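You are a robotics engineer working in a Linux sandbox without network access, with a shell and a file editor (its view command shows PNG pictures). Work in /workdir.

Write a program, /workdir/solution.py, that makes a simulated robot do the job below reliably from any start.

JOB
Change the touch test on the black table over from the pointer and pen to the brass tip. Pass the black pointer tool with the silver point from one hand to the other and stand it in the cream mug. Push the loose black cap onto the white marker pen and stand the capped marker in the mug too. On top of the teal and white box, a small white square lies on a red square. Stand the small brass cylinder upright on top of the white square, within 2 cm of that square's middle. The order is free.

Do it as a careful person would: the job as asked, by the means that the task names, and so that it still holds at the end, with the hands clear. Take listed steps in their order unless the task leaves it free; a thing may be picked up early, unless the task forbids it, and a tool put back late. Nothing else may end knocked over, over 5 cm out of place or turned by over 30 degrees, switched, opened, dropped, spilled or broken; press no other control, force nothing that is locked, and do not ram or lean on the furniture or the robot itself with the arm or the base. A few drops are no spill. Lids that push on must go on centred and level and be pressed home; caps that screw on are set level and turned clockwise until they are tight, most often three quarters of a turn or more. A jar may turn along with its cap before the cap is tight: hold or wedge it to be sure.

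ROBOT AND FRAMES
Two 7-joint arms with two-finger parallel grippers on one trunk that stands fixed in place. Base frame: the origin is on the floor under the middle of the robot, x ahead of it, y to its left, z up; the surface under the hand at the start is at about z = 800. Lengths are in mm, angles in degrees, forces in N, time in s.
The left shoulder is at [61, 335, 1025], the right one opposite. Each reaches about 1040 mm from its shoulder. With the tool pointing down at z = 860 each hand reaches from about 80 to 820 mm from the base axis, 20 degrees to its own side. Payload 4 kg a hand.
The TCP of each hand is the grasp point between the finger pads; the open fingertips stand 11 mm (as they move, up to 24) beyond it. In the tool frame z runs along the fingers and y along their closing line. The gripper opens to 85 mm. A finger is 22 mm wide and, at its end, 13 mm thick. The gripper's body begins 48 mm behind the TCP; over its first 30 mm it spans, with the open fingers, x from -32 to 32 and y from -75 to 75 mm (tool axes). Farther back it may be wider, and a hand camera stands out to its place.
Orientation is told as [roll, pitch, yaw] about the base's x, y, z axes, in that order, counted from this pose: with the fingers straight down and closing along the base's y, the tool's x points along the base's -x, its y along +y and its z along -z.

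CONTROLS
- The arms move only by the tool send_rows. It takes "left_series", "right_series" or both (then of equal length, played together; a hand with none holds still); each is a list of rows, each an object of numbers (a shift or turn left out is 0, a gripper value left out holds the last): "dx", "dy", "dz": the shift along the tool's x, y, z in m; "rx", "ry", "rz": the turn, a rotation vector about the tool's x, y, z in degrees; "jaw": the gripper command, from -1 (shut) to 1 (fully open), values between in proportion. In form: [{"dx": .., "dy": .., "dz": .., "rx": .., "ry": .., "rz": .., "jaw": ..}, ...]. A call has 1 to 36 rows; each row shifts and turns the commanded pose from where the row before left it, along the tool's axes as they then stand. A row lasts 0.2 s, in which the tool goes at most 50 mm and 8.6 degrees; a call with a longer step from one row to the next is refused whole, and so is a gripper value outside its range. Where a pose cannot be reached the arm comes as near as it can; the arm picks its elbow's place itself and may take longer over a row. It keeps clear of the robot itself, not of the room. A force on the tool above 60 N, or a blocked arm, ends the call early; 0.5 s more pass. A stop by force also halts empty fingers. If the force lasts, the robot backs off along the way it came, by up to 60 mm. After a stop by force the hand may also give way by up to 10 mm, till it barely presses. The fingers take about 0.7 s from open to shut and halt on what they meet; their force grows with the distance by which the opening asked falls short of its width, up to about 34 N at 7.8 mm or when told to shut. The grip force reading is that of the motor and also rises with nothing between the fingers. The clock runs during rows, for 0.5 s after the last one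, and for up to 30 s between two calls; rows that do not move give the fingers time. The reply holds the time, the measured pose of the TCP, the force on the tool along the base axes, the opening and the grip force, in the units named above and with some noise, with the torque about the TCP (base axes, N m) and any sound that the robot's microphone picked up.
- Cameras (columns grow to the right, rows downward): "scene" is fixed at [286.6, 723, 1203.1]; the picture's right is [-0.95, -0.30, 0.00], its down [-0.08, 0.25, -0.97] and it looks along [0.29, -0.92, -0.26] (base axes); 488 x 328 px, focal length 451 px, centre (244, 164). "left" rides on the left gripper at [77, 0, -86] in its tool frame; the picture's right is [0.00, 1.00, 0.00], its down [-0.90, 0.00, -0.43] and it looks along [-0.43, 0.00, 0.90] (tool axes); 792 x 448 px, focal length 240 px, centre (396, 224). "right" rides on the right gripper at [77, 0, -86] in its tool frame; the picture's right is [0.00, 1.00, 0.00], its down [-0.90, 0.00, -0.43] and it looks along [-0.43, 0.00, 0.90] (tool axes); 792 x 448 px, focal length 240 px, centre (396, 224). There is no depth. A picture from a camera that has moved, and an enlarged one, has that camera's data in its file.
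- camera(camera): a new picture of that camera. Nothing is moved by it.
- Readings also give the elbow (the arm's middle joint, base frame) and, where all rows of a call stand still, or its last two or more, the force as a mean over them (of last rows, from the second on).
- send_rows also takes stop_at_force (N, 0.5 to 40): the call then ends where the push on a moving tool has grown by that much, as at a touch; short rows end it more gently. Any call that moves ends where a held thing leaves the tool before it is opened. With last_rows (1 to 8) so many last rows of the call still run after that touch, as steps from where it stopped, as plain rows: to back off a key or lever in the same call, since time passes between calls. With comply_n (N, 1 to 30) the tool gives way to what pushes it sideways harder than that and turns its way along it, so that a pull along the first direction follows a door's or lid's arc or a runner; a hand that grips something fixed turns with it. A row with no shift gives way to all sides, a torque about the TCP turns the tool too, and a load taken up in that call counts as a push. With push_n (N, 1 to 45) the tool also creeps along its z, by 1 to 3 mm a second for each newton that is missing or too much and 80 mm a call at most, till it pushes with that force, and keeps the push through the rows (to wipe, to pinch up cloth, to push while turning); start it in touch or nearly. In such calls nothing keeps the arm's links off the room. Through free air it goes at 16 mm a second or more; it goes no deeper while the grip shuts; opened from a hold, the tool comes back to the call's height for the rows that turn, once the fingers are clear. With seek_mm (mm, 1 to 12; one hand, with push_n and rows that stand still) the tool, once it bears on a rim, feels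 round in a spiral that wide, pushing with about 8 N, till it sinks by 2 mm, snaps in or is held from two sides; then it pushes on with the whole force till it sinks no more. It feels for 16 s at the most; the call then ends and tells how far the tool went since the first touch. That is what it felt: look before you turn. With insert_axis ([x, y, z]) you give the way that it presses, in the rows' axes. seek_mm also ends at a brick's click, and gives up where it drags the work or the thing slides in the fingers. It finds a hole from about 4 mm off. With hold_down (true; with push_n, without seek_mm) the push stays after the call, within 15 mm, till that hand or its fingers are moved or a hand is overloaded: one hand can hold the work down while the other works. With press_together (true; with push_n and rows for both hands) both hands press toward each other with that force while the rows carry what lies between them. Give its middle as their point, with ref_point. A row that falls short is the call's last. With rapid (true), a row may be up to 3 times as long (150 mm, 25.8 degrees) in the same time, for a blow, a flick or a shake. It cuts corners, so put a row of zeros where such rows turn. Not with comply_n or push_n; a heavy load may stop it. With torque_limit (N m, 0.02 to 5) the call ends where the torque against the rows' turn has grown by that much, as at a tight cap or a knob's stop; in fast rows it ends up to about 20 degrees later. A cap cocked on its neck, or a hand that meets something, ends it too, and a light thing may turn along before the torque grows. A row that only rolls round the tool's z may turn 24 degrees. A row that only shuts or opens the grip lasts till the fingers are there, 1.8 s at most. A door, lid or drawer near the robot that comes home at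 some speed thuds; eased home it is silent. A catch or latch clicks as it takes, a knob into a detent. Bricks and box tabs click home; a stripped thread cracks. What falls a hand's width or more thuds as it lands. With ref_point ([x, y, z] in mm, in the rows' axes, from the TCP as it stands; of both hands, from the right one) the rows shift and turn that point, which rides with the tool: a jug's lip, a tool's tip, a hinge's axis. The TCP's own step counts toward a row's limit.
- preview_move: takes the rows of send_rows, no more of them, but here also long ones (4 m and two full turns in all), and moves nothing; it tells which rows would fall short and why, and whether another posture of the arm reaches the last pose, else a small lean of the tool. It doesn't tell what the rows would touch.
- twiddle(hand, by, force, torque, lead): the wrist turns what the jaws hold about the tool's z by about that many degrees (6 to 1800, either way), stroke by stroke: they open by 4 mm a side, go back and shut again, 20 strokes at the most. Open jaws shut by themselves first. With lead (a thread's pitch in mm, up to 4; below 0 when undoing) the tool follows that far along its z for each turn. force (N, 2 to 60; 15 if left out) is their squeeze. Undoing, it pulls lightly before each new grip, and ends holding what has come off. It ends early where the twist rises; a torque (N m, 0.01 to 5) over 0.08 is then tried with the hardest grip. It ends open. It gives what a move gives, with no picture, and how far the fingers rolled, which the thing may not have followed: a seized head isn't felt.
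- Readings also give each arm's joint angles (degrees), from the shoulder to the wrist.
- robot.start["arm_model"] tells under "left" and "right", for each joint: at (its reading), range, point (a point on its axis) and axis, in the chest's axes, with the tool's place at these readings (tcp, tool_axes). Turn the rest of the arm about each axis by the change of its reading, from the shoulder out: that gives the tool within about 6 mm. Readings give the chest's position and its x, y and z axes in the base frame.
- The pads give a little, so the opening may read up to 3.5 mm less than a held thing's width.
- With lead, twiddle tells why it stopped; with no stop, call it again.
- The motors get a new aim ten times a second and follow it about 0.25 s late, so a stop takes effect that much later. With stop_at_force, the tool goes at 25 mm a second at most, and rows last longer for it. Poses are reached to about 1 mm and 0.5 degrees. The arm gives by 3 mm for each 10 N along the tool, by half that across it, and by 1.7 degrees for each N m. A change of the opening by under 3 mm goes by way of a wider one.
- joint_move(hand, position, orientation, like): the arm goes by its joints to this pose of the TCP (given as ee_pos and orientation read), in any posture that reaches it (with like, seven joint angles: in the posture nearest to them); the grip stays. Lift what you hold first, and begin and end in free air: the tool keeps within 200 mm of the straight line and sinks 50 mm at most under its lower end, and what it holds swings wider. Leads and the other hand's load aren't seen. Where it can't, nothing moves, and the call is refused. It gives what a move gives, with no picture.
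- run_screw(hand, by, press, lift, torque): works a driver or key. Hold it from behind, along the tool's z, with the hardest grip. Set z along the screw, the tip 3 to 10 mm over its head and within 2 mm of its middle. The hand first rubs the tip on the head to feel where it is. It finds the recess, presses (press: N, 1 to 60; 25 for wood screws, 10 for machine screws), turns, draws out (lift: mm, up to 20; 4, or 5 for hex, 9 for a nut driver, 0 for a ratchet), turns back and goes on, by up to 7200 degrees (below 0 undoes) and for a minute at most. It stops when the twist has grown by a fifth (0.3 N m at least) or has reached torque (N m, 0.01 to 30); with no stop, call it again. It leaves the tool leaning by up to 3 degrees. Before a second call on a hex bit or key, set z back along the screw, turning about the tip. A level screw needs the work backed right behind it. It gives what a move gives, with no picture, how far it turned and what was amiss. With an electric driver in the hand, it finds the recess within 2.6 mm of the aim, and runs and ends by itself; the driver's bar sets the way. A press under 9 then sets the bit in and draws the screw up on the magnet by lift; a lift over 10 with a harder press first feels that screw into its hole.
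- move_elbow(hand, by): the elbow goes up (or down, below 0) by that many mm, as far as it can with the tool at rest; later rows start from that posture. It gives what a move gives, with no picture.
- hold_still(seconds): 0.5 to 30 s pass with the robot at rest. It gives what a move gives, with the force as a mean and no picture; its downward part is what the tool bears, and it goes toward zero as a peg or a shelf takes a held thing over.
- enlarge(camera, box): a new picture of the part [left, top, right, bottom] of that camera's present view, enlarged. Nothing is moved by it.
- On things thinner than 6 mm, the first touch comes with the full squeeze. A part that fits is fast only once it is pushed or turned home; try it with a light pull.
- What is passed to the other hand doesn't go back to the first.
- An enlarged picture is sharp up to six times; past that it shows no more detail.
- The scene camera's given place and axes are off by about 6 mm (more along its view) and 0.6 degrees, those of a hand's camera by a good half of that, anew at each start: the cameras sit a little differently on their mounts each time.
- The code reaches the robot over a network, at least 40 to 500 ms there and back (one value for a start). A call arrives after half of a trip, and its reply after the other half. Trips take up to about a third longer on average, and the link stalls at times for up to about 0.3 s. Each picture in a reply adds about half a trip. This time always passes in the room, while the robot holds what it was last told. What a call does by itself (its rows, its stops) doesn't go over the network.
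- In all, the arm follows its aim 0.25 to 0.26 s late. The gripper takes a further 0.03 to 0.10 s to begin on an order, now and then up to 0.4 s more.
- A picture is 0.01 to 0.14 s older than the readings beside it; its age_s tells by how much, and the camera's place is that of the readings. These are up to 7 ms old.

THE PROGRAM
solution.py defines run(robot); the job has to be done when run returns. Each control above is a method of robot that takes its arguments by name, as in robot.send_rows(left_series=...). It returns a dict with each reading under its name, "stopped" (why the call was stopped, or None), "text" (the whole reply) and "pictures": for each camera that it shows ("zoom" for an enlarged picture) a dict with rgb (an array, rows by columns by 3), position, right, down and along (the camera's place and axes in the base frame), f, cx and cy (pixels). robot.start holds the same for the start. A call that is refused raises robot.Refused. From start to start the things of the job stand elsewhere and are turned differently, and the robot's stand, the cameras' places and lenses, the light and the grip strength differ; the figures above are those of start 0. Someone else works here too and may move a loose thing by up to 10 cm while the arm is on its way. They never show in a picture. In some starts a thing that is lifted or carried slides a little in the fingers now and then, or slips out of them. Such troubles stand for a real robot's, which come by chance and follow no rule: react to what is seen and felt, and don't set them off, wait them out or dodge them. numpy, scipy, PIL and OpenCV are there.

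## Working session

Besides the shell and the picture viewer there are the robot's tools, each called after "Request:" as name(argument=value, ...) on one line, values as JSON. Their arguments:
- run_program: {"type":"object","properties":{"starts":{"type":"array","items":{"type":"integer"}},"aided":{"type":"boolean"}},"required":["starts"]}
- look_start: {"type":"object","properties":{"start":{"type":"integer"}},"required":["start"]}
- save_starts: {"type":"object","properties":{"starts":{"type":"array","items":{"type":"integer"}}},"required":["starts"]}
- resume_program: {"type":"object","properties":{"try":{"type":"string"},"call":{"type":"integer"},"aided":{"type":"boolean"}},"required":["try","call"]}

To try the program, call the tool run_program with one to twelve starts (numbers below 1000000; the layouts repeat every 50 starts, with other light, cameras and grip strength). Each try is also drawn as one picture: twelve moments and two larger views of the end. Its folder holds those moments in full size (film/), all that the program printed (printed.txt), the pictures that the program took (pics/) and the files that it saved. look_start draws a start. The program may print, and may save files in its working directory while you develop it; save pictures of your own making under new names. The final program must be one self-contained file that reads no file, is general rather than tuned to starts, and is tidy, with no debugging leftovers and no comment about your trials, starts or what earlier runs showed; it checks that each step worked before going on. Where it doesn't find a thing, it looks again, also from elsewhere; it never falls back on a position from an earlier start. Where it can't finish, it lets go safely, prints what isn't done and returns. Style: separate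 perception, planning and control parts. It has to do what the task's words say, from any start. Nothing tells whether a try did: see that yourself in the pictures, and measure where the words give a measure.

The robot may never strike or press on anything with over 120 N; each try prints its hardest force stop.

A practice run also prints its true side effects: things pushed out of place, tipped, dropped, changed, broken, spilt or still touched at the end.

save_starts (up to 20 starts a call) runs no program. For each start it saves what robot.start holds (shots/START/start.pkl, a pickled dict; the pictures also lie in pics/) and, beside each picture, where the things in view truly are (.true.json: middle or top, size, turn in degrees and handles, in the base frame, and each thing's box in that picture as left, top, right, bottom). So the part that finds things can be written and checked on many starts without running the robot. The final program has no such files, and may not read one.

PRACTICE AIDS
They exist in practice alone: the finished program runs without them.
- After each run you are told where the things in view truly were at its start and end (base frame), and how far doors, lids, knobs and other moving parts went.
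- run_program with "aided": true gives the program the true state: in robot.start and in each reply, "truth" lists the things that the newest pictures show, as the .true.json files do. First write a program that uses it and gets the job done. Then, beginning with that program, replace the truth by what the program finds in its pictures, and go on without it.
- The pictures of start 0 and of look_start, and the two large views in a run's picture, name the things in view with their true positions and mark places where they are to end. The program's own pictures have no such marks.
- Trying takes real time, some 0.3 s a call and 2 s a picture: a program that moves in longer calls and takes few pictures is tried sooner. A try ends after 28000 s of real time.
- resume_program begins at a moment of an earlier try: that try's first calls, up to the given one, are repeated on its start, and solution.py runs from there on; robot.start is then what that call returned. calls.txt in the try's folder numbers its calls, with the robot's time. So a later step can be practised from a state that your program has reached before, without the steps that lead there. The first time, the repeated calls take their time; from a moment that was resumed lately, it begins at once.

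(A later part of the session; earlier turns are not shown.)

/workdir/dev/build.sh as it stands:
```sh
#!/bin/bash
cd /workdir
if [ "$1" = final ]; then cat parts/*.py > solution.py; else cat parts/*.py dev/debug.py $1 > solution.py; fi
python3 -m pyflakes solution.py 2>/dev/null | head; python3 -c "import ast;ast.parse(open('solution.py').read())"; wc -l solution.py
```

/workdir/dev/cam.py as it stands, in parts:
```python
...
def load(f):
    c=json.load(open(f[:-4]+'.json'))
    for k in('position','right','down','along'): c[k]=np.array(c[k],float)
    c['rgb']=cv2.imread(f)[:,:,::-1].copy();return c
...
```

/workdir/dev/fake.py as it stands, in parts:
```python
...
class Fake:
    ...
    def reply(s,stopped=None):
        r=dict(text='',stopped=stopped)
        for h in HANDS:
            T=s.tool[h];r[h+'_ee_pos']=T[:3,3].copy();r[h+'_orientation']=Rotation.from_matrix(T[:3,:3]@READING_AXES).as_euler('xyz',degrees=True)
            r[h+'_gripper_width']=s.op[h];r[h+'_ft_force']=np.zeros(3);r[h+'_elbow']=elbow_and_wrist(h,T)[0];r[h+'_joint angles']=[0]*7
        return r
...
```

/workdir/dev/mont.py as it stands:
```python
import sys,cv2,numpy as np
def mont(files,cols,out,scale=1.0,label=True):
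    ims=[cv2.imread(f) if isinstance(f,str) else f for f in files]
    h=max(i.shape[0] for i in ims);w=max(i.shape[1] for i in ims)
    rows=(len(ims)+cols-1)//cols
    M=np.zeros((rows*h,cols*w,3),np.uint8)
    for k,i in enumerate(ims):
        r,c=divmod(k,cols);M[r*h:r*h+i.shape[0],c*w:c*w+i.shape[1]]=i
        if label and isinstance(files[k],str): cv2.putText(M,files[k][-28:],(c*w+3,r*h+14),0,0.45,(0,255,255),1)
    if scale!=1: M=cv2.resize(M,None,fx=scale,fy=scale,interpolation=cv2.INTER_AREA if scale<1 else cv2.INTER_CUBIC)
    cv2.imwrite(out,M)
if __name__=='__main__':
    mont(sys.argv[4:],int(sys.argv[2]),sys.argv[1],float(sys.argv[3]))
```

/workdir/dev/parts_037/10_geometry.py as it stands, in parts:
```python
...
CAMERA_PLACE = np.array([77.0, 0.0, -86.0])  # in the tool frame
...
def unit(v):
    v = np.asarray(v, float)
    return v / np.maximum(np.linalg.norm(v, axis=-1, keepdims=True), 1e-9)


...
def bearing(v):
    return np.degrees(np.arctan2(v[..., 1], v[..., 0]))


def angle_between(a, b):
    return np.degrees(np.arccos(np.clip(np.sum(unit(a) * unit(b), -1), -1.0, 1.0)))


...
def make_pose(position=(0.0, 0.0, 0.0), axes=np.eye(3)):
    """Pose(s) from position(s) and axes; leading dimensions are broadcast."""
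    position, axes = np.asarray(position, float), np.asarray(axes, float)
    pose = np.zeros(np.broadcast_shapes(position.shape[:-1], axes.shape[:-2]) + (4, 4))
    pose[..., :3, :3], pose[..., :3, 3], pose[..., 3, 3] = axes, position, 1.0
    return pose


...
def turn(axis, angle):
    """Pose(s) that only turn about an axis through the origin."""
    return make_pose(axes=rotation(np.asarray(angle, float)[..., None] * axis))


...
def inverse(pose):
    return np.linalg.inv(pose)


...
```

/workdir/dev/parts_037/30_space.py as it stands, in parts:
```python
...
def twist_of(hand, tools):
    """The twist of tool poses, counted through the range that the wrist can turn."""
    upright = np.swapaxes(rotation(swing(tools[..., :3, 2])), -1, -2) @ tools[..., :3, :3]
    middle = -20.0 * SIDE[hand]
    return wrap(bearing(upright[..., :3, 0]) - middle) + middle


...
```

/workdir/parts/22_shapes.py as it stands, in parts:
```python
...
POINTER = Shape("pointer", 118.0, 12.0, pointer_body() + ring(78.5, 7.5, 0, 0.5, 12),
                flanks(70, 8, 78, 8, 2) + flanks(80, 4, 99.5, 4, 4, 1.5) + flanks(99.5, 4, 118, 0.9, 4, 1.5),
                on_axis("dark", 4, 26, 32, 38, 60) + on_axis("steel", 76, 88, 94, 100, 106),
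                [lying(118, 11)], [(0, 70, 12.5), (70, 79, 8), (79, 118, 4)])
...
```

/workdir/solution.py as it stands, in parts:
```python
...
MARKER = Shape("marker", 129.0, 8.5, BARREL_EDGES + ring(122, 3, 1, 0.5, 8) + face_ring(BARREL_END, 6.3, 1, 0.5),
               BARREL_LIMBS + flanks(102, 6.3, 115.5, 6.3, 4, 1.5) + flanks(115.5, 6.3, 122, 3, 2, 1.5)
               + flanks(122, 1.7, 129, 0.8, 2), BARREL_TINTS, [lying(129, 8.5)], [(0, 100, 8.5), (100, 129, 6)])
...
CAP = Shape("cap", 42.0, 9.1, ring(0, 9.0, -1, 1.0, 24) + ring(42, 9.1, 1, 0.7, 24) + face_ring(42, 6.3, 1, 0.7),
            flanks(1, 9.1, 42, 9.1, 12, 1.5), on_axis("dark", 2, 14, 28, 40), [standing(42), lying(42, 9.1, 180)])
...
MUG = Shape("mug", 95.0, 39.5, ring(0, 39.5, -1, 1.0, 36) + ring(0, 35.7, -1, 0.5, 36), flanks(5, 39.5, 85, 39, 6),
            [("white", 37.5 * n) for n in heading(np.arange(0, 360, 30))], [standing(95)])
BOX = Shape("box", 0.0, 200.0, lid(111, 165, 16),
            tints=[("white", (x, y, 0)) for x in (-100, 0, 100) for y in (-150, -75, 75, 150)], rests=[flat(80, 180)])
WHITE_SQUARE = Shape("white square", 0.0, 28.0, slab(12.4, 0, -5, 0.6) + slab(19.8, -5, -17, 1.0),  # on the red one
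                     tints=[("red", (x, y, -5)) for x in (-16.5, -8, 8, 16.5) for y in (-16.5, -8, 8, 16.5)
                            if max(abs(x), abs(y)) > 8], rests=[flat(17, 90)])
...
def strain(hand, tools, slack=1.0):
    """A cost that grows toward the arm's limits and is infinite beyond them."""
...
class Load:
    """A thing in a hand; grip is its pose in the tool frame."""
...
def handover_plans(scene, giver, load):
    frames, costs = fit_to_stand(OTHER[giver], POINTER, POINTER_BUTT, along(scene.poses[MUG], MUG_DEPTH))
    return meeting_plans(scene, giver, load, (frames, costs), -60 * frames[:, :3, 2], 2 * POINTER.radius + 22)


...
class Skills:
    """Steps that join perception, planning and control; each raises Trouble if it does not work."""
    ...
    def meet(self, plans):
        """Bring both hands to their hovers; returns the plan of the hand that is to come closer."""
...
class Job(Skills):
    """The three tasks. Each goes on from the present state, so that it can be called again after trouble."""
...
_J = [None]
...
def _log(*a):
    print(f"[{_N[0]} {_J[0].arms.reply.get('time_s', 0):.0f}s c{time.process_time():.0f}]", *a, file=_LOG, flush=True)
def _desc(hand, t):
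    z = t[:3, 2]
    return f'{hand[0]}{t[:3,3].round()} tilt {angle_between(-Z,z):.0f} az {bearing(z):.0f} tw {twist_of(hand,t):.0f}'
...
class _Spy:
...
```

```bash
cd /workdir; grep -v "^\[[0-9]* [0-9]*s c[0-9]*\]     " runs/040_start40/log.txt | cut -c1-250 | sed -n 1,50p; grep -n "preview" runs/040_start40/log.txt | head -5
```

```text
[9 12s c13]   recognise box True 0.64 (array([652.5, 317.5, 880. ]), 0, 1) None
[9 12s c13]   recognise white square True 0.59 (array([640. , 292.2, 897. ]), 0, 1) None
[9 12s c14]   recognise mug True 0.64 (array([ 710.5, -233.8,  847.5]), 0, -1) None
[9 12s c22]   recognise marker True 0.49 (array([571.5, -36. , 808.5]), 88, 0) None
[10 12s c28]   recognise pointer True 0.39 (array([953.2,   9.2, 811. ]), 24, 0) None
[10 12s c30]   recognise brass cylinder True 0.68 (array([526.8,  54.2, 820. ]), 0, -1) None
[10 12s c40]   recognise cap True 0.49 (array([449.4, -79.4, 821. ]), 0, -1) None
[10 12s c40] set_brass 
[10 12s c40] pick brass cylinder
[11 12s c41]   route r[ 465. -300.  950.] tilt 15 az 30 tw 30 [] True [19.5, 16.5, 12.3, 103.3, -9.7, 25.9, -1.3]
[12 55s c41]   plan 0.2 l[521.  56. 835.] tilt 30 az -15 tw -15 52.0 o[ 7.5 -0.  -1.3] ax-30.0
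[13 55s c41]   route l[504.  60. 903.] tilt 30 az -15 tw -15 ['l[521.  56. 835.] tilt 30 az -15 tw -15'] True [35.1, 21.5, 8.2, 95.3, -2.0, 28.5, -16.9]
[16 57s c41]   recognise brass cylinder True 0.75 (array([526.2,  54.5, 820. ]), 0, -1) None
[23 71s c41] bring_over left white square
[23 71s c41]   plan 1.3 l[634. 294. 932.] tilt 30 az -15 tw -15 41.0 
[24 71s c42]   route l[634. 294. 967.] tilt 30 az -15 tw -15 ['l[634. 294. 932.] tilt 30 az -15 tw -15'] True [52.6, 27.2, 20.5, 116.5, 8.1, 9.6, -29.3]
[25 78s c42] watch right
[26 78s c42]   route r[ 605.  186. 1018.] tilt 68 az 80 tw -60 [] True [0.7, 11.4, 3.5, 115.0, -13.2, 41.5, 41.2]
[31 84s c43]   held brass cylinder left 2 0.56 o[ 7.5 -0.  -1.3] ax-30.0 -> o[ 8.5 -0.2 -2.5] ax-30.8 | mid [639.8 294.  953. ] tilt 177.5 None
[33 84s c44]   recognise white square True 0.46 (array([639.8, 290.8, 897. ]), 0, 1) None
[33 84s c44]   plan 1.0 l[634. 292. 931.] tilt 31 az -19 tw -14 41.0 
[34 84s c45]   route l[634. 292. 966.] tilt 31 az -19 tw -14 ['l[634. 292. 931.] tilt 31 az -19 tw -14'] True [0.4, 23.0, 1.6, 101.5, -18.9, 27.7, 30.4]
[35 91s c45] lower 
[36 94s c45] let_go 
[38 98s c45] check_square 
[39 98s c45]   route r[ 465. -300.  950.] tilt 15 az 30 tw 30 [] True [16.7, 46.1, -15.3, 81.3, -82.5, 40.7, -21.4]
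[40 104s c45] watch left
[41 104s c45]   route l[ 569.  330. 1018.] tilt 30 az -40 tw 0 [] True [-4.0, 19.9, -1.4, 102.3, -21.4, 30.6, 32.9]
[44 106s c46]   recognise brass cylinder True 0.71 (array([639.8, 289.8, 917. ]), 0, -1) None
[44 106s c46]   recognise white square True 0.53 (array([640. , 290.5, 897. ]), 0, 1) None
[44 106s c46] stow_pointer 
[44 106s c46] pick pointer
[45 106s c47]   route l[465. 300. 950.] tilt 15 az -30 tw -30 [] True [-15.8, 16.8, -1.6, 100.0, -32.0, 49.3, 32.8]
[46 112s c47]   plan 4.8 r[926.  -0. 826.] tilt 50 az 12 tw 12 56.0 o[-30.9  -0.  -13.1] ax40.0
[47 112s c48]   route r[897.  -6. 890.] tilt 50 az 12 tw 12 ['r[926.  -0. 826.] tilt 50 az 12 tw 12'] True [0.1, 11.3, 2.0, 115.4, -12.4, 41.3, 40.4]
[50 117s c49]   recognise pointer True 0.58 (array([952.8,   8.5, 811. ]), 24, 0) None
[57 130s c49] take_over_pointer right
[58 130s c50]   route r[420. 100. 910.] tilt 60 az 120 tw -75 ['r[450.  48. 945.] tilt 60 az 120 tw -75'] True [31.0, 66.9, 20.6, 47.2, -13.8, 18.6, -8.0]
[59 130s c50]   route l[419. 156. 999.] tilt 33 az -88 tw -64 ['l[420. 123. 949.] tilt 33 az -88 tw -64'] True [-5.3, 11.5, -4.2, 115.3, -10.4, 40.7, 38.5]
[61 139s c50]   route l[419. 156. 999.] tilt 33 az -88 tw -64 ['l[420. 123. 949.] tilt 33 az -88 tw -64'] True [-5.4, 11.5, -4.2, 115.3, -10.4, 40.7, 38.5]
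[66 142s c52]   held pointer right 2 0.40 o[-29.6  -0.  -11.5] ax40.0 -> o[-30.3  -0.  -10.2] ax40.6 | mid [402.9 119.1 883.7] tilt 157.7 None
[70 154s c52] hand_on right
[72 158s c52] bring_over left mug
[72 158s c52]   plan 1.8 l[ 691. -200.  925.] tilt 58 az -60 tw -60 40.0 
[73 158s c53]   route r[ 465. -300.  950.] tilt 15 az 30 tw 30 [] True [13.5, 47.3, -2.9, 85.7, -56.6, 78.3, -61.7]
[75 165s c53]   route l[ 691. -200. 1047.] tilt 58 az -60 tw -60 ['l[ 691. -200.  925.] tilt 58 az -60 tw -60'] True [-10.6, 19.4, -20.3, 116.8, -39.5, 45.2, 83.8]
[76 172s c53] watch right
[77 172s c54]   route r[ 619. -270. 1074.] tilt 55 az 40 tw -90 [] True [-3.7, 11.7, -1.8, 115.5, -11.5, 40.5, 40.2]
[82 178s c55]   held pointer left 2 0.45 o[ 9.4  0.1 15.9] ax-50.2 -> o[ 9.9 -0.5 16.5] ax-50.8 | mid [ 706.8 -222.   990.6] tilt 172.5 None
[84 178s c56]   recognise mug True 0.64 (array([ 710.5, -234.2,  847.5]), 0, -1) None
```

```bash
cd /workdir/dev; cat > t_40.py <<'E'
from lib import *
import json
mount=make_pose(CAMERA_PLACE,np.column_stack([[0,1,0],unit([-.9,0,-.43]),unit([-.43,0,.9])]))
for f in sorted(glob.glob('/workdir/runs/039_start40/pics/*_left.json')):
    j=json.load(open(f));cam=make_pose(j['position'],np.column_stack([j['right'],j['down'],j['along']]));t=cam@inverse(mount)
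    if t[2,3]<850:
        z=t[:3,2];print(f[-14:],t[:3,3],f'tilt {angle_between(-Z,z):.0f} az {bearing(z):.0f} tw {twist_of("left",t):.0f}')
        if t[0,3]>900:
            p=make_pose((953,9,800))@turn(Z,24)@POINTER.rests[0].pose
            g=inverse(t)@p;print(g,np.degrees(np.arctan2(g[0,2],g[2,2])))
E
python3 t_40.py
```

```text
/087_left.json [925.55   2.78 828.77] tilt 50 az -0 tw 0
[[  0.76   0.26   0.59 -30.72]
 [  0.     0.91  -0.41  17.69]
 [ -0.65   0.31   0.7   -8.67]
 [  0.     0.     0.     1.  ]] 40.336869159128916
/370_left.json [ 504.7  -226.51  829.95] tilt 20 az -43 tw -43
/493_left.json [ 487.9  -205.51  828.91] tilt 10 az -40 tw -38
/612_left.json [ 438.98 -178.42  826.74] tilt 0 az -63 tw -45
/729_left.json [ 436.72 -116.62  826.57] tilt 0 az -125 tw -45
```

```bash
cd /workdir; cat > dev/s_40.py <<'E'
_route = Skills.route
def _r(self, hand, goal, others, onward=(), opening=None):
    w = _route(self, hand, goal, others, onward, opening)
    _log('  route', _desc(hand, goal), [_desc(hand, o) for o in onward], bool(w), self.arms.reply[f'{hand}_joint angles'], 'strain', strain(hand, np.array([goal, *onward])))
    return w
Skills.route = _r
def run(robot):
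    job = _J[0] = Job(_Spy(robot))
    s = job.scene
    s.poses[BOX] = make_pose((652.5, 317.5, 880))
    s.poses[WHITE_SQUARE] = make_pose((640, 291, 897))
    s.poses[MUG] = make_pose((710.5, -233.8, 800)) @ MUG.rests[0].pose; s.handle = -39
    s.poses[MARKER] = make_pose((571.5, -36, 800)) @ turn(Z, 88) @ MARKER.rests[0].pose
    s.poses[CAP] = make_pose((449.4, -79.4, 800)) @ CAP.rests[0].pose
    s.loads['left'] = Load(POINTER, make_pose((-30.9, 0, -13.1)) @ turn(Y, 40))
    try:
        job.meet(handover_plans(s, 'left', s.loads['left']))
    except Trouble as e: print(e)
E
dev/build.sh dev/s_40.py; sed -i 's/r\[.text.\]\[:230\]/r["text"][:700]/' solution.py
```

```text
2481 solution.py
```

Request:
resume_program(try="039_start40", call=70)

```text
start 40: the program ran to its end; ended at 158 s after 32 calls; force stops 0; side effects: brass pin tipped; pointer is still touched; picture: runs/041_start40/film.png
truly, at the start (base frame, mm): black pointer tool middle [953.0, 9.0, 811.0], turned 24.0 degrees; mug middle [725.0, -245.0, 847.0], turned -39.0 degrees; white marker pen middle [572.0, -36.0, 808.0], turned -2.0 degrees; brass test cylinder middle [527.0, 54.0, 820.0], turned -21.0 degrees; white square middle [640.0, 290.0, 894.0], turned 0.0 degrees; black marker cap middle [449.0, -80.0, 821.0], turned 0.0 degrees; red test square middle [640.0, 290.0, 886.0], turned 0.0 degrees; lamp head middle [648.0, 385.0, 1375.0], turned to 0.0 degrees (shut -25.0, open 25.0)
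truly, at the end (base frame, mm): black pointer tool middle [939.0, 4.0, 856.0], turned 0.0 degrees; mug middle [725.0, -245.0, 847.0], turned -39.0 degrees; white marker pen middle [572.0, -36.0, 808.0], turned -2.0 degrees; brass test cylinder middle [520.0, -36.0, 813.0], turned 6.0 degrees; white square middle [640.0, 290.0, 894.0], turned 0.0 degrees; big black cable coil middle [987.0, -158.0, 856.0], turned 0.0 degrees; black marker cap middle [449.0, -80.0, 821.0], turned 0.0 degrees; camera lead middle [828.0, 289.0, 1028.0]; thin black cable coil middle [1019.0, 354.0, 819.0], turned 0.0 degrees; red test square middle [640.0, 290.0, 886.0], turned 0.0 degrees; teal and white box middle [653.0, 317.0, 840.0], turned -1.0 degrees; black power lead middle [842.0, -280.0, 573.0]
truly, parts that move: lamp head turns from -25 (shut) to 25 (open) degrees: 0 at the start, 0 to 0 on the way, 0 at the end; lamp swivel foot turns from -60 (shut) to 60 (open) degrees: 0 at the start, 0 to 0 on the way, 0 at the end; lower lamp arm turns from -20 (shut) to 20 (open) degrees: 0 at the start, 0 to 0 on the way, 0 at the end
no way was found to get there
```

```bash
cd /workdir && ls runs/041_start40 && wc -l runs/041_start40/log.txt && cut -c1-260 runs/041_start40/log.txt | head -120
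```

```text
calls.txt
film
film.png
log.txt
printed.txt
solution.py
40 runs/041_start40/log.txt
[1 140s c2]   route l[420. 100. 910.] tilt 60 az -100 tw 60 ['l[431. 160. 945.] tilt 60 az -100 tw 60'] True [36.8, 71.0, 31.5, 39.6, -3.2, 28.6, -35.8] strain [0. 0.]
[2 140s c2]   preview: right hand would fall short: row 6, 7, 8, 9 (row 6: the arm would meet the other arm; short by 38.0 mm and 4.0 degrees; no clear posture reaches the last pose from here; it does with the tool turned by [27.0, -10.0, 9.0] degrees about th
[3 140s c2]   preview: right hand would fall short: row 8, 9, 10, 11, 12 (row 8: the arm would meet the other arm; short by 39.0 mm and 5.0 degrees; no clear posture reaches the last pose from here; it does with the tool turned by [27.0, -10.0, 9.0] degrees ab
[4 140s c2]   preview: right hand would fall short: row 7, 8, 9, 10, 11 (row 7: the arm would meet the other arm; short by 38.0 mm and 4.0 degrees; no clear posture reaches the last pose from here; it does with the tool turned by [27.0, -10.0, 9.0] degrees abo
[4 140s c2]   route r[376.  60. 999.] tilt 36 az 44 tw 75 ['r[401.  84. 950.] tilt 36 az 44 tw 75'] False [0.2, 11.6, 2.9, 115.1, -13.0, 41.3, 41.4] strain [0.1 0. ]
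[5 140s c3]   route l[420. 100. 910.] tilt 60 az -100 tw 75 ['l[431. 160. 945.] tilt 60 az -100 tw 75'] True [36.8, 71.0, 31.5, 39.6, -3.2, 28.6, -35.8] strain [0.1 0.1]
[6 140s c3]   preview: right hand would fall short: row 6, 7, 8 (row 6: the arm would meet the other arm; short by 41.0 mm and 6.0 degrees; no clear posture reaches the last pose from here; it does with the tool turned by [17.0, -23.0, -9.0] degrees about the 
[7 140s c3]   preview: right hand would fall short: row 7, 8, 9, 10 (row 7: the arm would meet the other arm; short by 41.0 mm and 6.0 degrees; no clear posture reaches the last pose from here; it does with the tool turned by [17.0, -23.0, -9.0] degrees about 
[8 140s c3]   preview: right hand would fall short: row 8, 9, 10, 11 (row 8: the arm would meet the other arm; short by 42.0 mm and 6.0 degrees; no clear posture reaches the last pose from here; it does with the tool turned by [17.0, -23.0, -9.0] degrees about
[8 140s c3]   route r[ 402.   53. 1004.] tilt 30 az 70 tw 79 ['r[413.  81. 952.] tilt 30 az 70 tw 79'] False [0.2, 11.6, 2.9, 115.1, -13.0, 41.3, 41.4] strain [0. 0.]
[9 140s c4]   route l[420.  50. 910.] tilt 60 az -100 tw 75 ['l[431. 110. 945.] tilt 60 az -100 tw 75'] True [36.8, 71.0, 31.5, 39.6, -3.2, 28.6, -35.8] strain [0.1 0.1]
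[10 140s c4]   preview: right hand would fall short: row 6, 7 (row 6: the arm would meet the other arm; short by 33.0 mm and 5.0 degrees; no clear posture reaches the last pose from here; it does with the tool turned by [24.0, 14.0, 12.0] degrees about the bas
[11 140s c4]   preview: right hand would fall short: row 7, 8, 9 (row 7: the arm would meet the other arm; short by 34.0 mm and 5.0 degrees; no clear posture reaches the last pose from here; it does with the tool turned by [24.0, 14.0, 12.0] degrees about the 
[12 140s c4]   preview: right hand would fall short: row 8, 9, 10 (row 8: the arm would meet the other arm; short by 34.0 mm and 5.0 degrees; no clear posture reaches the last pose from here; it does with the tool turned by [24.0, 14.0, 12.0] degrees about the
[12 140s c4]   route r[ 402.    3. 1004.] tilt 30 az 70 tw 79 ['r[413.  31. 952.] tilt 30 az 70 tw 79'] False [0.2, 11.6, 2.9, 115.1, -13.0, 41.3, 41.4] strain [0.1 0. ]
[13 140s c4]   route l[420.  50. 910.] tilt 60 az -100 tw 60 ['l[431. 110. 945.] tilt 60 az -100 tw 60'] True [36.8, 71.0, 31.5, 39.6, -3.2, 28.6, -35.8] strain [0. 0.]
[14 140s c5]   preview: right hand would fall short: row 5, 6, 7, 8 (row 5: the arm would meet the other arm; short by 17.0 mm and 2.0 degrees; no clear posture reaches the last pose from here; it does with the tool turned by [27.0, -10.0, 9.0] degrees about t
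[15 140s c5]   preview: right hand would fall short: row 6, 7, 8, 9, 10 (row 6: the arm would meet the other arm; short by 17.0 mm and 2.0 degrees; no clear posture reaches the last pose from here; it does with the tool turned by [27.0, -10.0, 9.0] degrees abo
[16 140s c5]   preview: right hand would fall short: row 7, 8, 9, 10, 11 (row 7: the arm would meet the other arm; short by 17.0 mm and 2.0 degrees; no clear posture reaches the last pose from here; it does with the tool turned by [27.0, -10.0, 9.0] degrees ab
[16 140s c5]   route r[ 378.   23. 1007.] tilt 27 az 33 tw 73 ['r[401.  38. 954.] tilt 27 az 33 tw 73'] False [0.2, 11.6, 2.9, 115.1, -13.0, 41.3, 41.4] strain [0.1 0. ]
[17 140s c5]   route l[420. 100. 910.] tilt 60 az -100 tw 90 ['l[431. 160. 945.] tilt 60 az -100 tw 90'] True [36.8, 71.0, 31.5, 39.6, -3.2, 28.6, -35.8] strain [0.2 0.2]
[18 140s c5]   preview: right hand would fall short: row 5, 6, 7 (row 5: the arm would meet the other arm; short by 31.0 mm and 5.0 degrees; no clear posture reaches the last pose from here)
[19 140s c5]   preview: right hand would fall short: row 6, 7, 8, 9 (row 6: the arm would meet the other arm; short by 30.0 mm and 5.0 degrees; no clear posture reaches the last pose from here)
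[20 140s c5]   preview: right hand would fall short: row 7, 8, 9, 10 (row 7: the arm would meet the other arm; short by 31.0 mm and 5.0 degrees; no clear posture reaches the last pose from here)
[20 140s c5]   route r[ 430.   48. 1003.] tilt 31 az 99 tw 83 ['r[425.  79. 952.] tilt 31 az 99 tw 83'] False [0.2, 11.6, 2.9, 115.1, -13.0, 41.3, 41.4] strain [0. 0.]
[21 140s c6]   route l[420.  50. 910.] tilt 60 az -100 tw 90 ['l[431. 110. 945.] tilt 60 az -100 tw 90'] True [36.8, 71.0, 31.5, 39.6, -3.2, 28.6, -35.8] strain [0.2 0.2]
[22 140s c6]   preview: right hand would fall short: row 6, 7 (row 6: the arm would meet the other arm; short by 32.0 mm and 6.0 degrees; no clear posture reaches the last pose from here; it does with the tool turned by [24.0, 16.0, 7.0] degrees about the base
[23 140s c6]   preview: right hand would fall short: row 7, 8, 9 (row 7: the arm would meet the other arm; short by 32.0 mm and 6.0 degrees; no clear posture reaches the last pose from here; it does with the tool turned by [24.0, 16.0, 7.0] degrees about the b
[24 140s c6]   preview: right hand would fall short: row 8, 9, 10 (row 8: the arm would meet the other arm; short by 32.0 mm and 6.0 degrees; no clear posture reaches the last pose from here; it does with the tool turned by [24.0, 16.0, 7.0] degrees about the 
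[24 140s c6]   route r[ 430.   -2. 1003.] tilt 31 az 99 tw 83 ['r[425.  29. 952.] tilt 31 az 99 tw 83'] False [0.2, 11.6, 2.9, 115.1, -13.0, 41.3, 41.4] strain [0.1 0.1]
[25 140s c7]   route l[420. 100. 910.] tilt 60 az -120 tw 90 ['l[450. 152. 945.] tilt 60 az -120 tw 90'] True [36.8, 71.0, 31.5, 39.6, -3.2, 28.6, -35.8] strain [0.3 0.4]
[26 140s c7]   preview: right hand would fall short: row 5, 6, 7 (row 5: the arm would meet the other arm; short by 7.0 mm and 1.0 degrees; no clear posture reaches the last pose from here; it does with the tool turned by [28.0, 11.0, 1.0] degrees about the ba
[27 140s c7]   preview: right hand would fall short: row 6, 7, 8, 9 (row 6: the arm would meet the other arm; short by 7.0 mm and 1.0 degrees; no clear posture reaches the last pose from here; it does with the tool turned by [28.0, 11.0, 1.0] degrees about the
[28 140s c7]   preview: right hand would fall short: row 7, 8, 9, 10 (row 7: the arm would meet the other arm; short by 8.0 mm and 1.0 degrees; no clear posture reaches the last pose from here; it does with the tool turned by [28.0, 11.0, 1.0] degrees about th
[28 140s c7]   route r[445.  36. 992.] tilt 41 az 109 tw 68 ['r[432.  74. 947.] tilt 41 az 109 tw 68'] False [0.2, 11.6, 2.9, 115.1, -13.0, 41.3, 41.4] strain [0. 0.]
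[29 140s c7]   route l[420.  50. 910.] tilt 60 az -120 tw 90 ['l[450. 102. 945.] tilt 60 az -120 tw 90'] True [36.8, 71.0, 31.5, 39.6, -3.2, 28.6, -35.8] strain [0.3 0.3]
[30 140s c7]   preview: right hand would fall short: row 6, 7 (row 6: the arm would meet the other arm; short by 8.0 mm and 1.0 degrees; no clear posture reaches the last pose from here; it does with the tool turned by [14.0, 6.0, 1.0] degrees about the base a
[31 140s c7]   preview: right hand would fall short: row 7, 8, 9 (row 7: the arm would meet the other arm; short by 8.0 mm and 1.0 degrees; no clear posture reaches the last pose from here; it does with the tool turned by [14.0, 6.0, 1.0] degrees about the bas
[32 140s c7]   preview: right hand would fall short: row 8, 9, 10 (row 8: the arm would meet the other arm; short by 7.0 mm and 1.0 degrees; no clear posture reaches the last pose from here; it does with the tool turned by [14.0, 6.0, 1.0] degrees about the ba
[32 140s c7]   route r[445. -14. 992.] tilt 41 az 109 tw 68 ['r[432.  24. 947.] tilt 41 az 109 tw 68'] False [0.2, 11.6, 2.9, 115.1, -13.0, 41.3, 41.4] strain [0.  0.1]
```

```bash
cd /workdir && cat parts/30_space.py && cat dev/s_40.py
```

```text
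# ======================================================================================
# Planning
# ======================================================================================

# --- what an arm can reach -------------------------------------------------------------

SHOULDER = {hand: np.array([61.0, 335.0 * SIDE[hand], 1025.0]) for hand in HANDS}
UPPER_ARM, FOREARM, WRIST_TO_TCP = 420.8, 314.5, 309.5


def elbow_and_wrist(hand, tools):
    """Where elbow and wrist are at these tool poses, with the elbow up."""
    wrist = along(tools, -WRIST_TO_TCP)
    span = np.linalg.norm(wrist - SHOULDER[hand], axis=-1, keepdims=True)
    out = (wrist - SHOULDER[hand]) / span
    ahead = np.clip((UPPER_ARM ** 2 - FOREARM ** 2 + span ** 2) / (2 * span), 0, UPPER_ARM)
    return SHOULDER[hand] + ahead * out + np.sqrt(UPPER_ARM ** 2 - ahead ** 2) * unit(Z - out * out[..., 2:]), wrist


def twist_of(hand, tools):
    """The twist of tool poses, counted through the range that the wrist can turn."""
    upright = np.swapaxes(rotation(swing(tools[..., :3, 2])), -1, -2) @ tools[..., :3, :3]
    middle = -20.0 * SIDE[hand]
    return wrap(bearing(upright[..., :3, 0]) - middle) + middle


def strain(hand, tools, slack=1.0):
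    """A cost that grows toward the arm's limits and is infinite beyond them."""
    elbow, wrist = elbow_and_wrist(hand, tools)
    reach, forearm, pointing = wrist - SHOULDER[hand], unit(wrist - elbow), tools[..., :3, 2]
    span = np.linalg.norm(reach, axis=-1)
    elbow_axis = unit(np.cross(-Z, reach))
    hinge = np.cross(pointing, forearm)
    backward = np.maximum(-np.sum(hinge * elbow_axis, -1), 0.0)
    roll = angle_between(hinge + (backward[..., None] + 0.3) * elbow_axis, tools[..., :3, 1])
    ahead = np.sum((elbow - SHOULDER[hand]) * unit(reach * (1, 1, 0)), -1)
    shares = np.stack([(span - 600) / 122, (420 - span) / 140, (angle_between(forearm, pointing) - 80) / 33,
                       (roll - 50) / 95, (np.abs(twist_of(hand, tools) + 20 * SIDE[hand]) - 70) / 85,
                       (120 - ahead) / 170, (np.abs(bearing(reach)) - 50) / 50, backward / 0.9,
                       (angle_between(-Z, pointing) - 55) / 50])
    return np.where(shares.max(0) < slack, np.sum(np.maximum(shares, 0) ** 2, 0), np.inf)


# --- obstacles -------------------------------------------------------------------------

class Solid:
    """An obstacle about a pose: a box with these half sizes or, given a bore, a tube along z."""

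    def __init__(self, pose, half, bore=None, margin=0.0):
        self.pose, self.half, self.bore, self.margin = pose, np.array(half, float), bore, margin

    def distance(self, points):
        x, y, z = np.moveaxis(np.abs((points - self.pose[:3, 3]) @ self.pose[:3, :3]), -1, 0)
        if self.bore is None:
            gaps = [x - self.half[0], y - self.half[1], z - self.half[2]]
        else:
            radius = np.hypot(x, y)
            gaps = [np.maximum(radius - self.half[0], self.bore - radius), z - self.half[2]]
        outside = np.sqrt(sum(np.maximum(gap, 0) ** 2 for gap in gaps))
        return outside + np.minimum(functools.reduce(np.maximum, gaps), 0) - self.margin


def block(pose, low, high, margin=0.0):
    low, high = np.array(low, float), np.array(high, float)
    return Solid(pose @ make_pose((low + high) / 2), (high - low) / 2, margin=margin)


def rod(start, end, radius, bore=-np.inf, margin=0.0):
    start, end = np.array(start, float), np.array(end, float)
    pose = make_pose((start + end) / 2, rotation(swing(end - start)))
    return Solid(pose, (radius, radius, np.linalg.norm(end - start) / 2), bore, margin)


def thing_solids(shape, pose, margin=3.0):
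    return [rod(along(pose, z0), along(pose, z1), radius, margin=margin) for z0, z1, radius in shape.solids]


def mug_solids(mug, handle):
    outward = make_pose(mug[:3, 3]) @ turn(Z, handle)
    return [rod(mug[:3, 3], along(mug, MUG.length), MUG.radius, MUG_BORE, 3.0),
            block(outward, (38, -7, -80), (78, 7, -12), 4.0)]


def rig_solids(box):
    """The box and the rig that is built round it, measured from the middle of the box's top."""
    rods = [((32, -8, 347), (32, -8, 800), 45),                  # hanging camera
            ((-15, 65, 440), (-15, 65, 600), 80),                # lamp head
            ((5, 211, -80), (5, 211, 45), 45),                   # lamp foot and arms
            ((5, 211, 35), (-92, 353, 315), 25), ((-92, 353, 315), (-35, 159, 484), 25),
            ((55, -2, 505), (233, -94, 130), 20),                # the camera's lead
            ((233, -94, 130), (251, -57, 29), 12), ((251, -57, 29), (169, 79, -76), 12),
            ((377, 23, -80), (377, 23, 20), 135),                # cable coils
            ((367, -487, -80), (367, -487, 31), 130)]
    blocks = [((-111, -165, -80), (111, 165, 0)),                # the box itself
              ((137, -97, -80), (500, 200, -68)),                # the lead's loop on the table
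              ((184, -540, -80), (300, -430, -10)),              # the coil's plug
              ((-350, -1200, -80), (400, -780, 120)),            # control panel and tray
              ((-700, 520, -880), (700, 1000, 900))]             # the racks beyond the table's end
    return ([rod(*apply(box, (start, end)), radius, margin=5.0) for start, end, radius in rods]
            + [block(box, low, high, 4.0) for low, high in blocks])


@dataclass
class Load:
    """A thing in a hand; grip is its pose in the tool frame."""
    shape: Shape
    grip: np.ndarray

    def is_firm(self):
        """Whether enough of its length lies between the pads for it to bear a push without swivelling."""
        x, _, z = apply(self.grip, np.outer(np.arange(0.5, self.shape.length), Z)).T
        return np.sum((np.abs(x) < 11) & (z < fingertip(2 * self.shape.radius))) >= 12


FITTINGS = np.array([((30, -22, -128), (110, 22, -72)),      # the camera
                     ((0, -52, -200), (88, 52, -146)),       # the housing behind it
                     ((-55, -16, -121), (-30, 16, -80))],    # the block on the gripper's back
                    float)


def hand_solids(tool, opening, load=None):
    solids = [block(tool, low, high, 2.0) for low, high in np.vstack([hand_boxes(opening), FITTINGS])]
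    solids.append(rod(along(tool, -150), along(tool, -WRIST_TO_TCP - 50), 55))
    return solids + (thing_solids(load.shape, tool @ load.grip) if load else [])


def arm_solids(hand, tool, opening, load=None, elbow=None):
    guess, wrist = elbow_and_wrist(hand, tool)
    elbow = guess if elbow is None else elbow
    return hand_solids(tool, opening, load) + [rod(wrist, elbow, 55), rod(elbow, SHOULDER[hand], 55)]


@functools.lru_cache(None)
def bare_hand_spheres(opening):
    spheres = [(0, 0, z, 52) for z in np.arange(-150, -320, -40)]
    for low, high in np.vstack([hand_boxes(opening), FITTINGS]):
        radius = np.min(high - low) / 2
        counts = np.ceil((high - low - 2 * radius) / (1.4 * radius)).astype(int) + 1
        centres = zip(*grid(*map(np.linspace, low + radius, high - radius, counts)))
        spare = 0.0 if high[2] > 0 else 3.0
        spheres += [(*c, radius + spare) for c in centres] + [(*c, spare) for c in box_corners(low, high)]
    return np.array(spheres, float)


def load_spheres(load):
    return np.array([(*along(load.grip, z), radius) for z0, z1, radius in load.shape.solids
                     for z in np.linspace(z0 + 0.7 * radius, z1 - 0.7 * radius, int((z1 - z0) / radius) + 1)])


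def hand_spheres(opening, load=None):
    """The hand and what it holds as spheres (x, y, z, radius) in the tool frame."""
    spheres = bare_hand_spheres(round(opening))
    return spheres if load is None else np.vstack([spheres, load_spheres(load)])


def table_gap(tools, spheres):
    return np.min(tools[..., 2, :3] @ spheres[:, :3].T - spheres[:, 3], -1) + tools[..., 2, 3] - TABLE_Z


def clearance(tools, spheres, solids, hand=None, far=40.0):
    """The least gap between the spheres at each tool pose and the solids; with a hand, its arm counts too."""
    if tools.ndim > 3:
        return np.stack([clearance(part, spheres, solids, hand, far) for part in tools])
    centres, radii = apply(tools, spheres[:, :3]), spheres[:, 3]
    if hand:
        elbow, wrist = elbow_and_wrist(hand, tools)
        forearm = np.stack([wrist + share * (elbow - wrist) for share in (0.25, 0.5, 0.75, 1.0)], -2)
        centres, radii = np.concatenate([centres, forearm], -2), np.append(radii, [55, 60, 60, 60])
    gaps = np.full(centres.shape[:-1], far)
    for solid in solids:
        near = solid.distance(tools[..., :3, 3]) < (650 if hand else 450)
        if near.any():
            gaps[near] = np.minimum(gaps[near], solid.distance(centres[near]) - radii)
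    return gaps.min(-1)


def crowding(gap, comfort=20.0):
    """A cost that grows as a gap closes and is infinite once it has."""
    return np.where(gap > 0, 1.5 * np.maximum(1 - gap / comfort, 0) ** 2, np.inf)


TABLE_EXTENT = (-490, 330, -960, 150)    # from the middle of the box


class Scene:
    """What is known of where the things rest and what the hands hold."""

    def __init__(self):
        self.poses = {}        # resting things
        self.loads = {}        # by hand
        self.last_seen = {}    # the last pose of each thing that has gone astray
        self.handle = 0.0

    def holder(self, shape):
        return next((hand for hand, load in self.loads.items() if load.shape is shape), None)

    def forget(self, shape):
        self.last_seen[shape] = self.poses.pop(shape)

    def on_table(self, area):
        """The part of an area (x0, x1, y0, y1) that lies on the table, or a strip of the edge next to it."""
        x0, x1, y0, y1 = np.repeat(self.poses[BOX][:2, 3], 2) + TABLE_EXTENT
        return np.clip(area, (x0, x0 + 40, y0, y0 + 40), (x1 - 40, x1, y1 - 40, y1))

    def solids_of(self, shape):
        pose = self.poses[shape]
        if shape is BOX:
            return rig_solids(pose)
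        if shape is MUG:
            return mug_solids(pose, self.handle)
        if shape is WHITE_SQUARE:
            return [block(pose, (-20, -20, -17), (20, 20, 0), 3.0)]
        return thing_solids(shape, pose)

    def solids(self, without=None):
        return [solid for shape in self.poses if shape is not without for solid in self.solids_of(shape)]


_route = Skills.route
def _r(self, hand, goal, others, onward=(), opening=None):
    w = _route(self, hand, goal, others, onward, opening)
    _log('  route', _desc(hand, goal), [_desc(hand, o) for o in onward], bool(w), self.arms.reply[f'{hand}_joint angles'], 'strain', strain(hand, np.array([goal, *onward])))
    return w
Skills.route = _r
def run(robot):
    job = _J[0] = Job(_Spy(robot))
    s = job.scene
    s.poses[BOX] = make_pose((652.5, 317.5, 880))
    s.poses[WHITE_SQUARE] = make_pose((640, 291, 897))
    s.poses[MUG] = make_pose((710.5, -233.8, 800)) @ MUG.rests[0].pose; s.handle = -39
    s.poses[MARKER] = make_pose((571.5, -36, 800)) @ turn(Z, 88) @ MARKER.rests[0].pose
    s.poses[CAP] = make_pose((449.4, -79.4, 800)) @ CAP.rests[0].pose
    s.loads['left'] = Load(POINTER, make_pose((-30.9, 0, -13.1)) @ turn(Y, 40))
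    try:
        job.meet(handover_plans(s, 'left', s.loads['left']))
    except Trouble as e: print(e)
```

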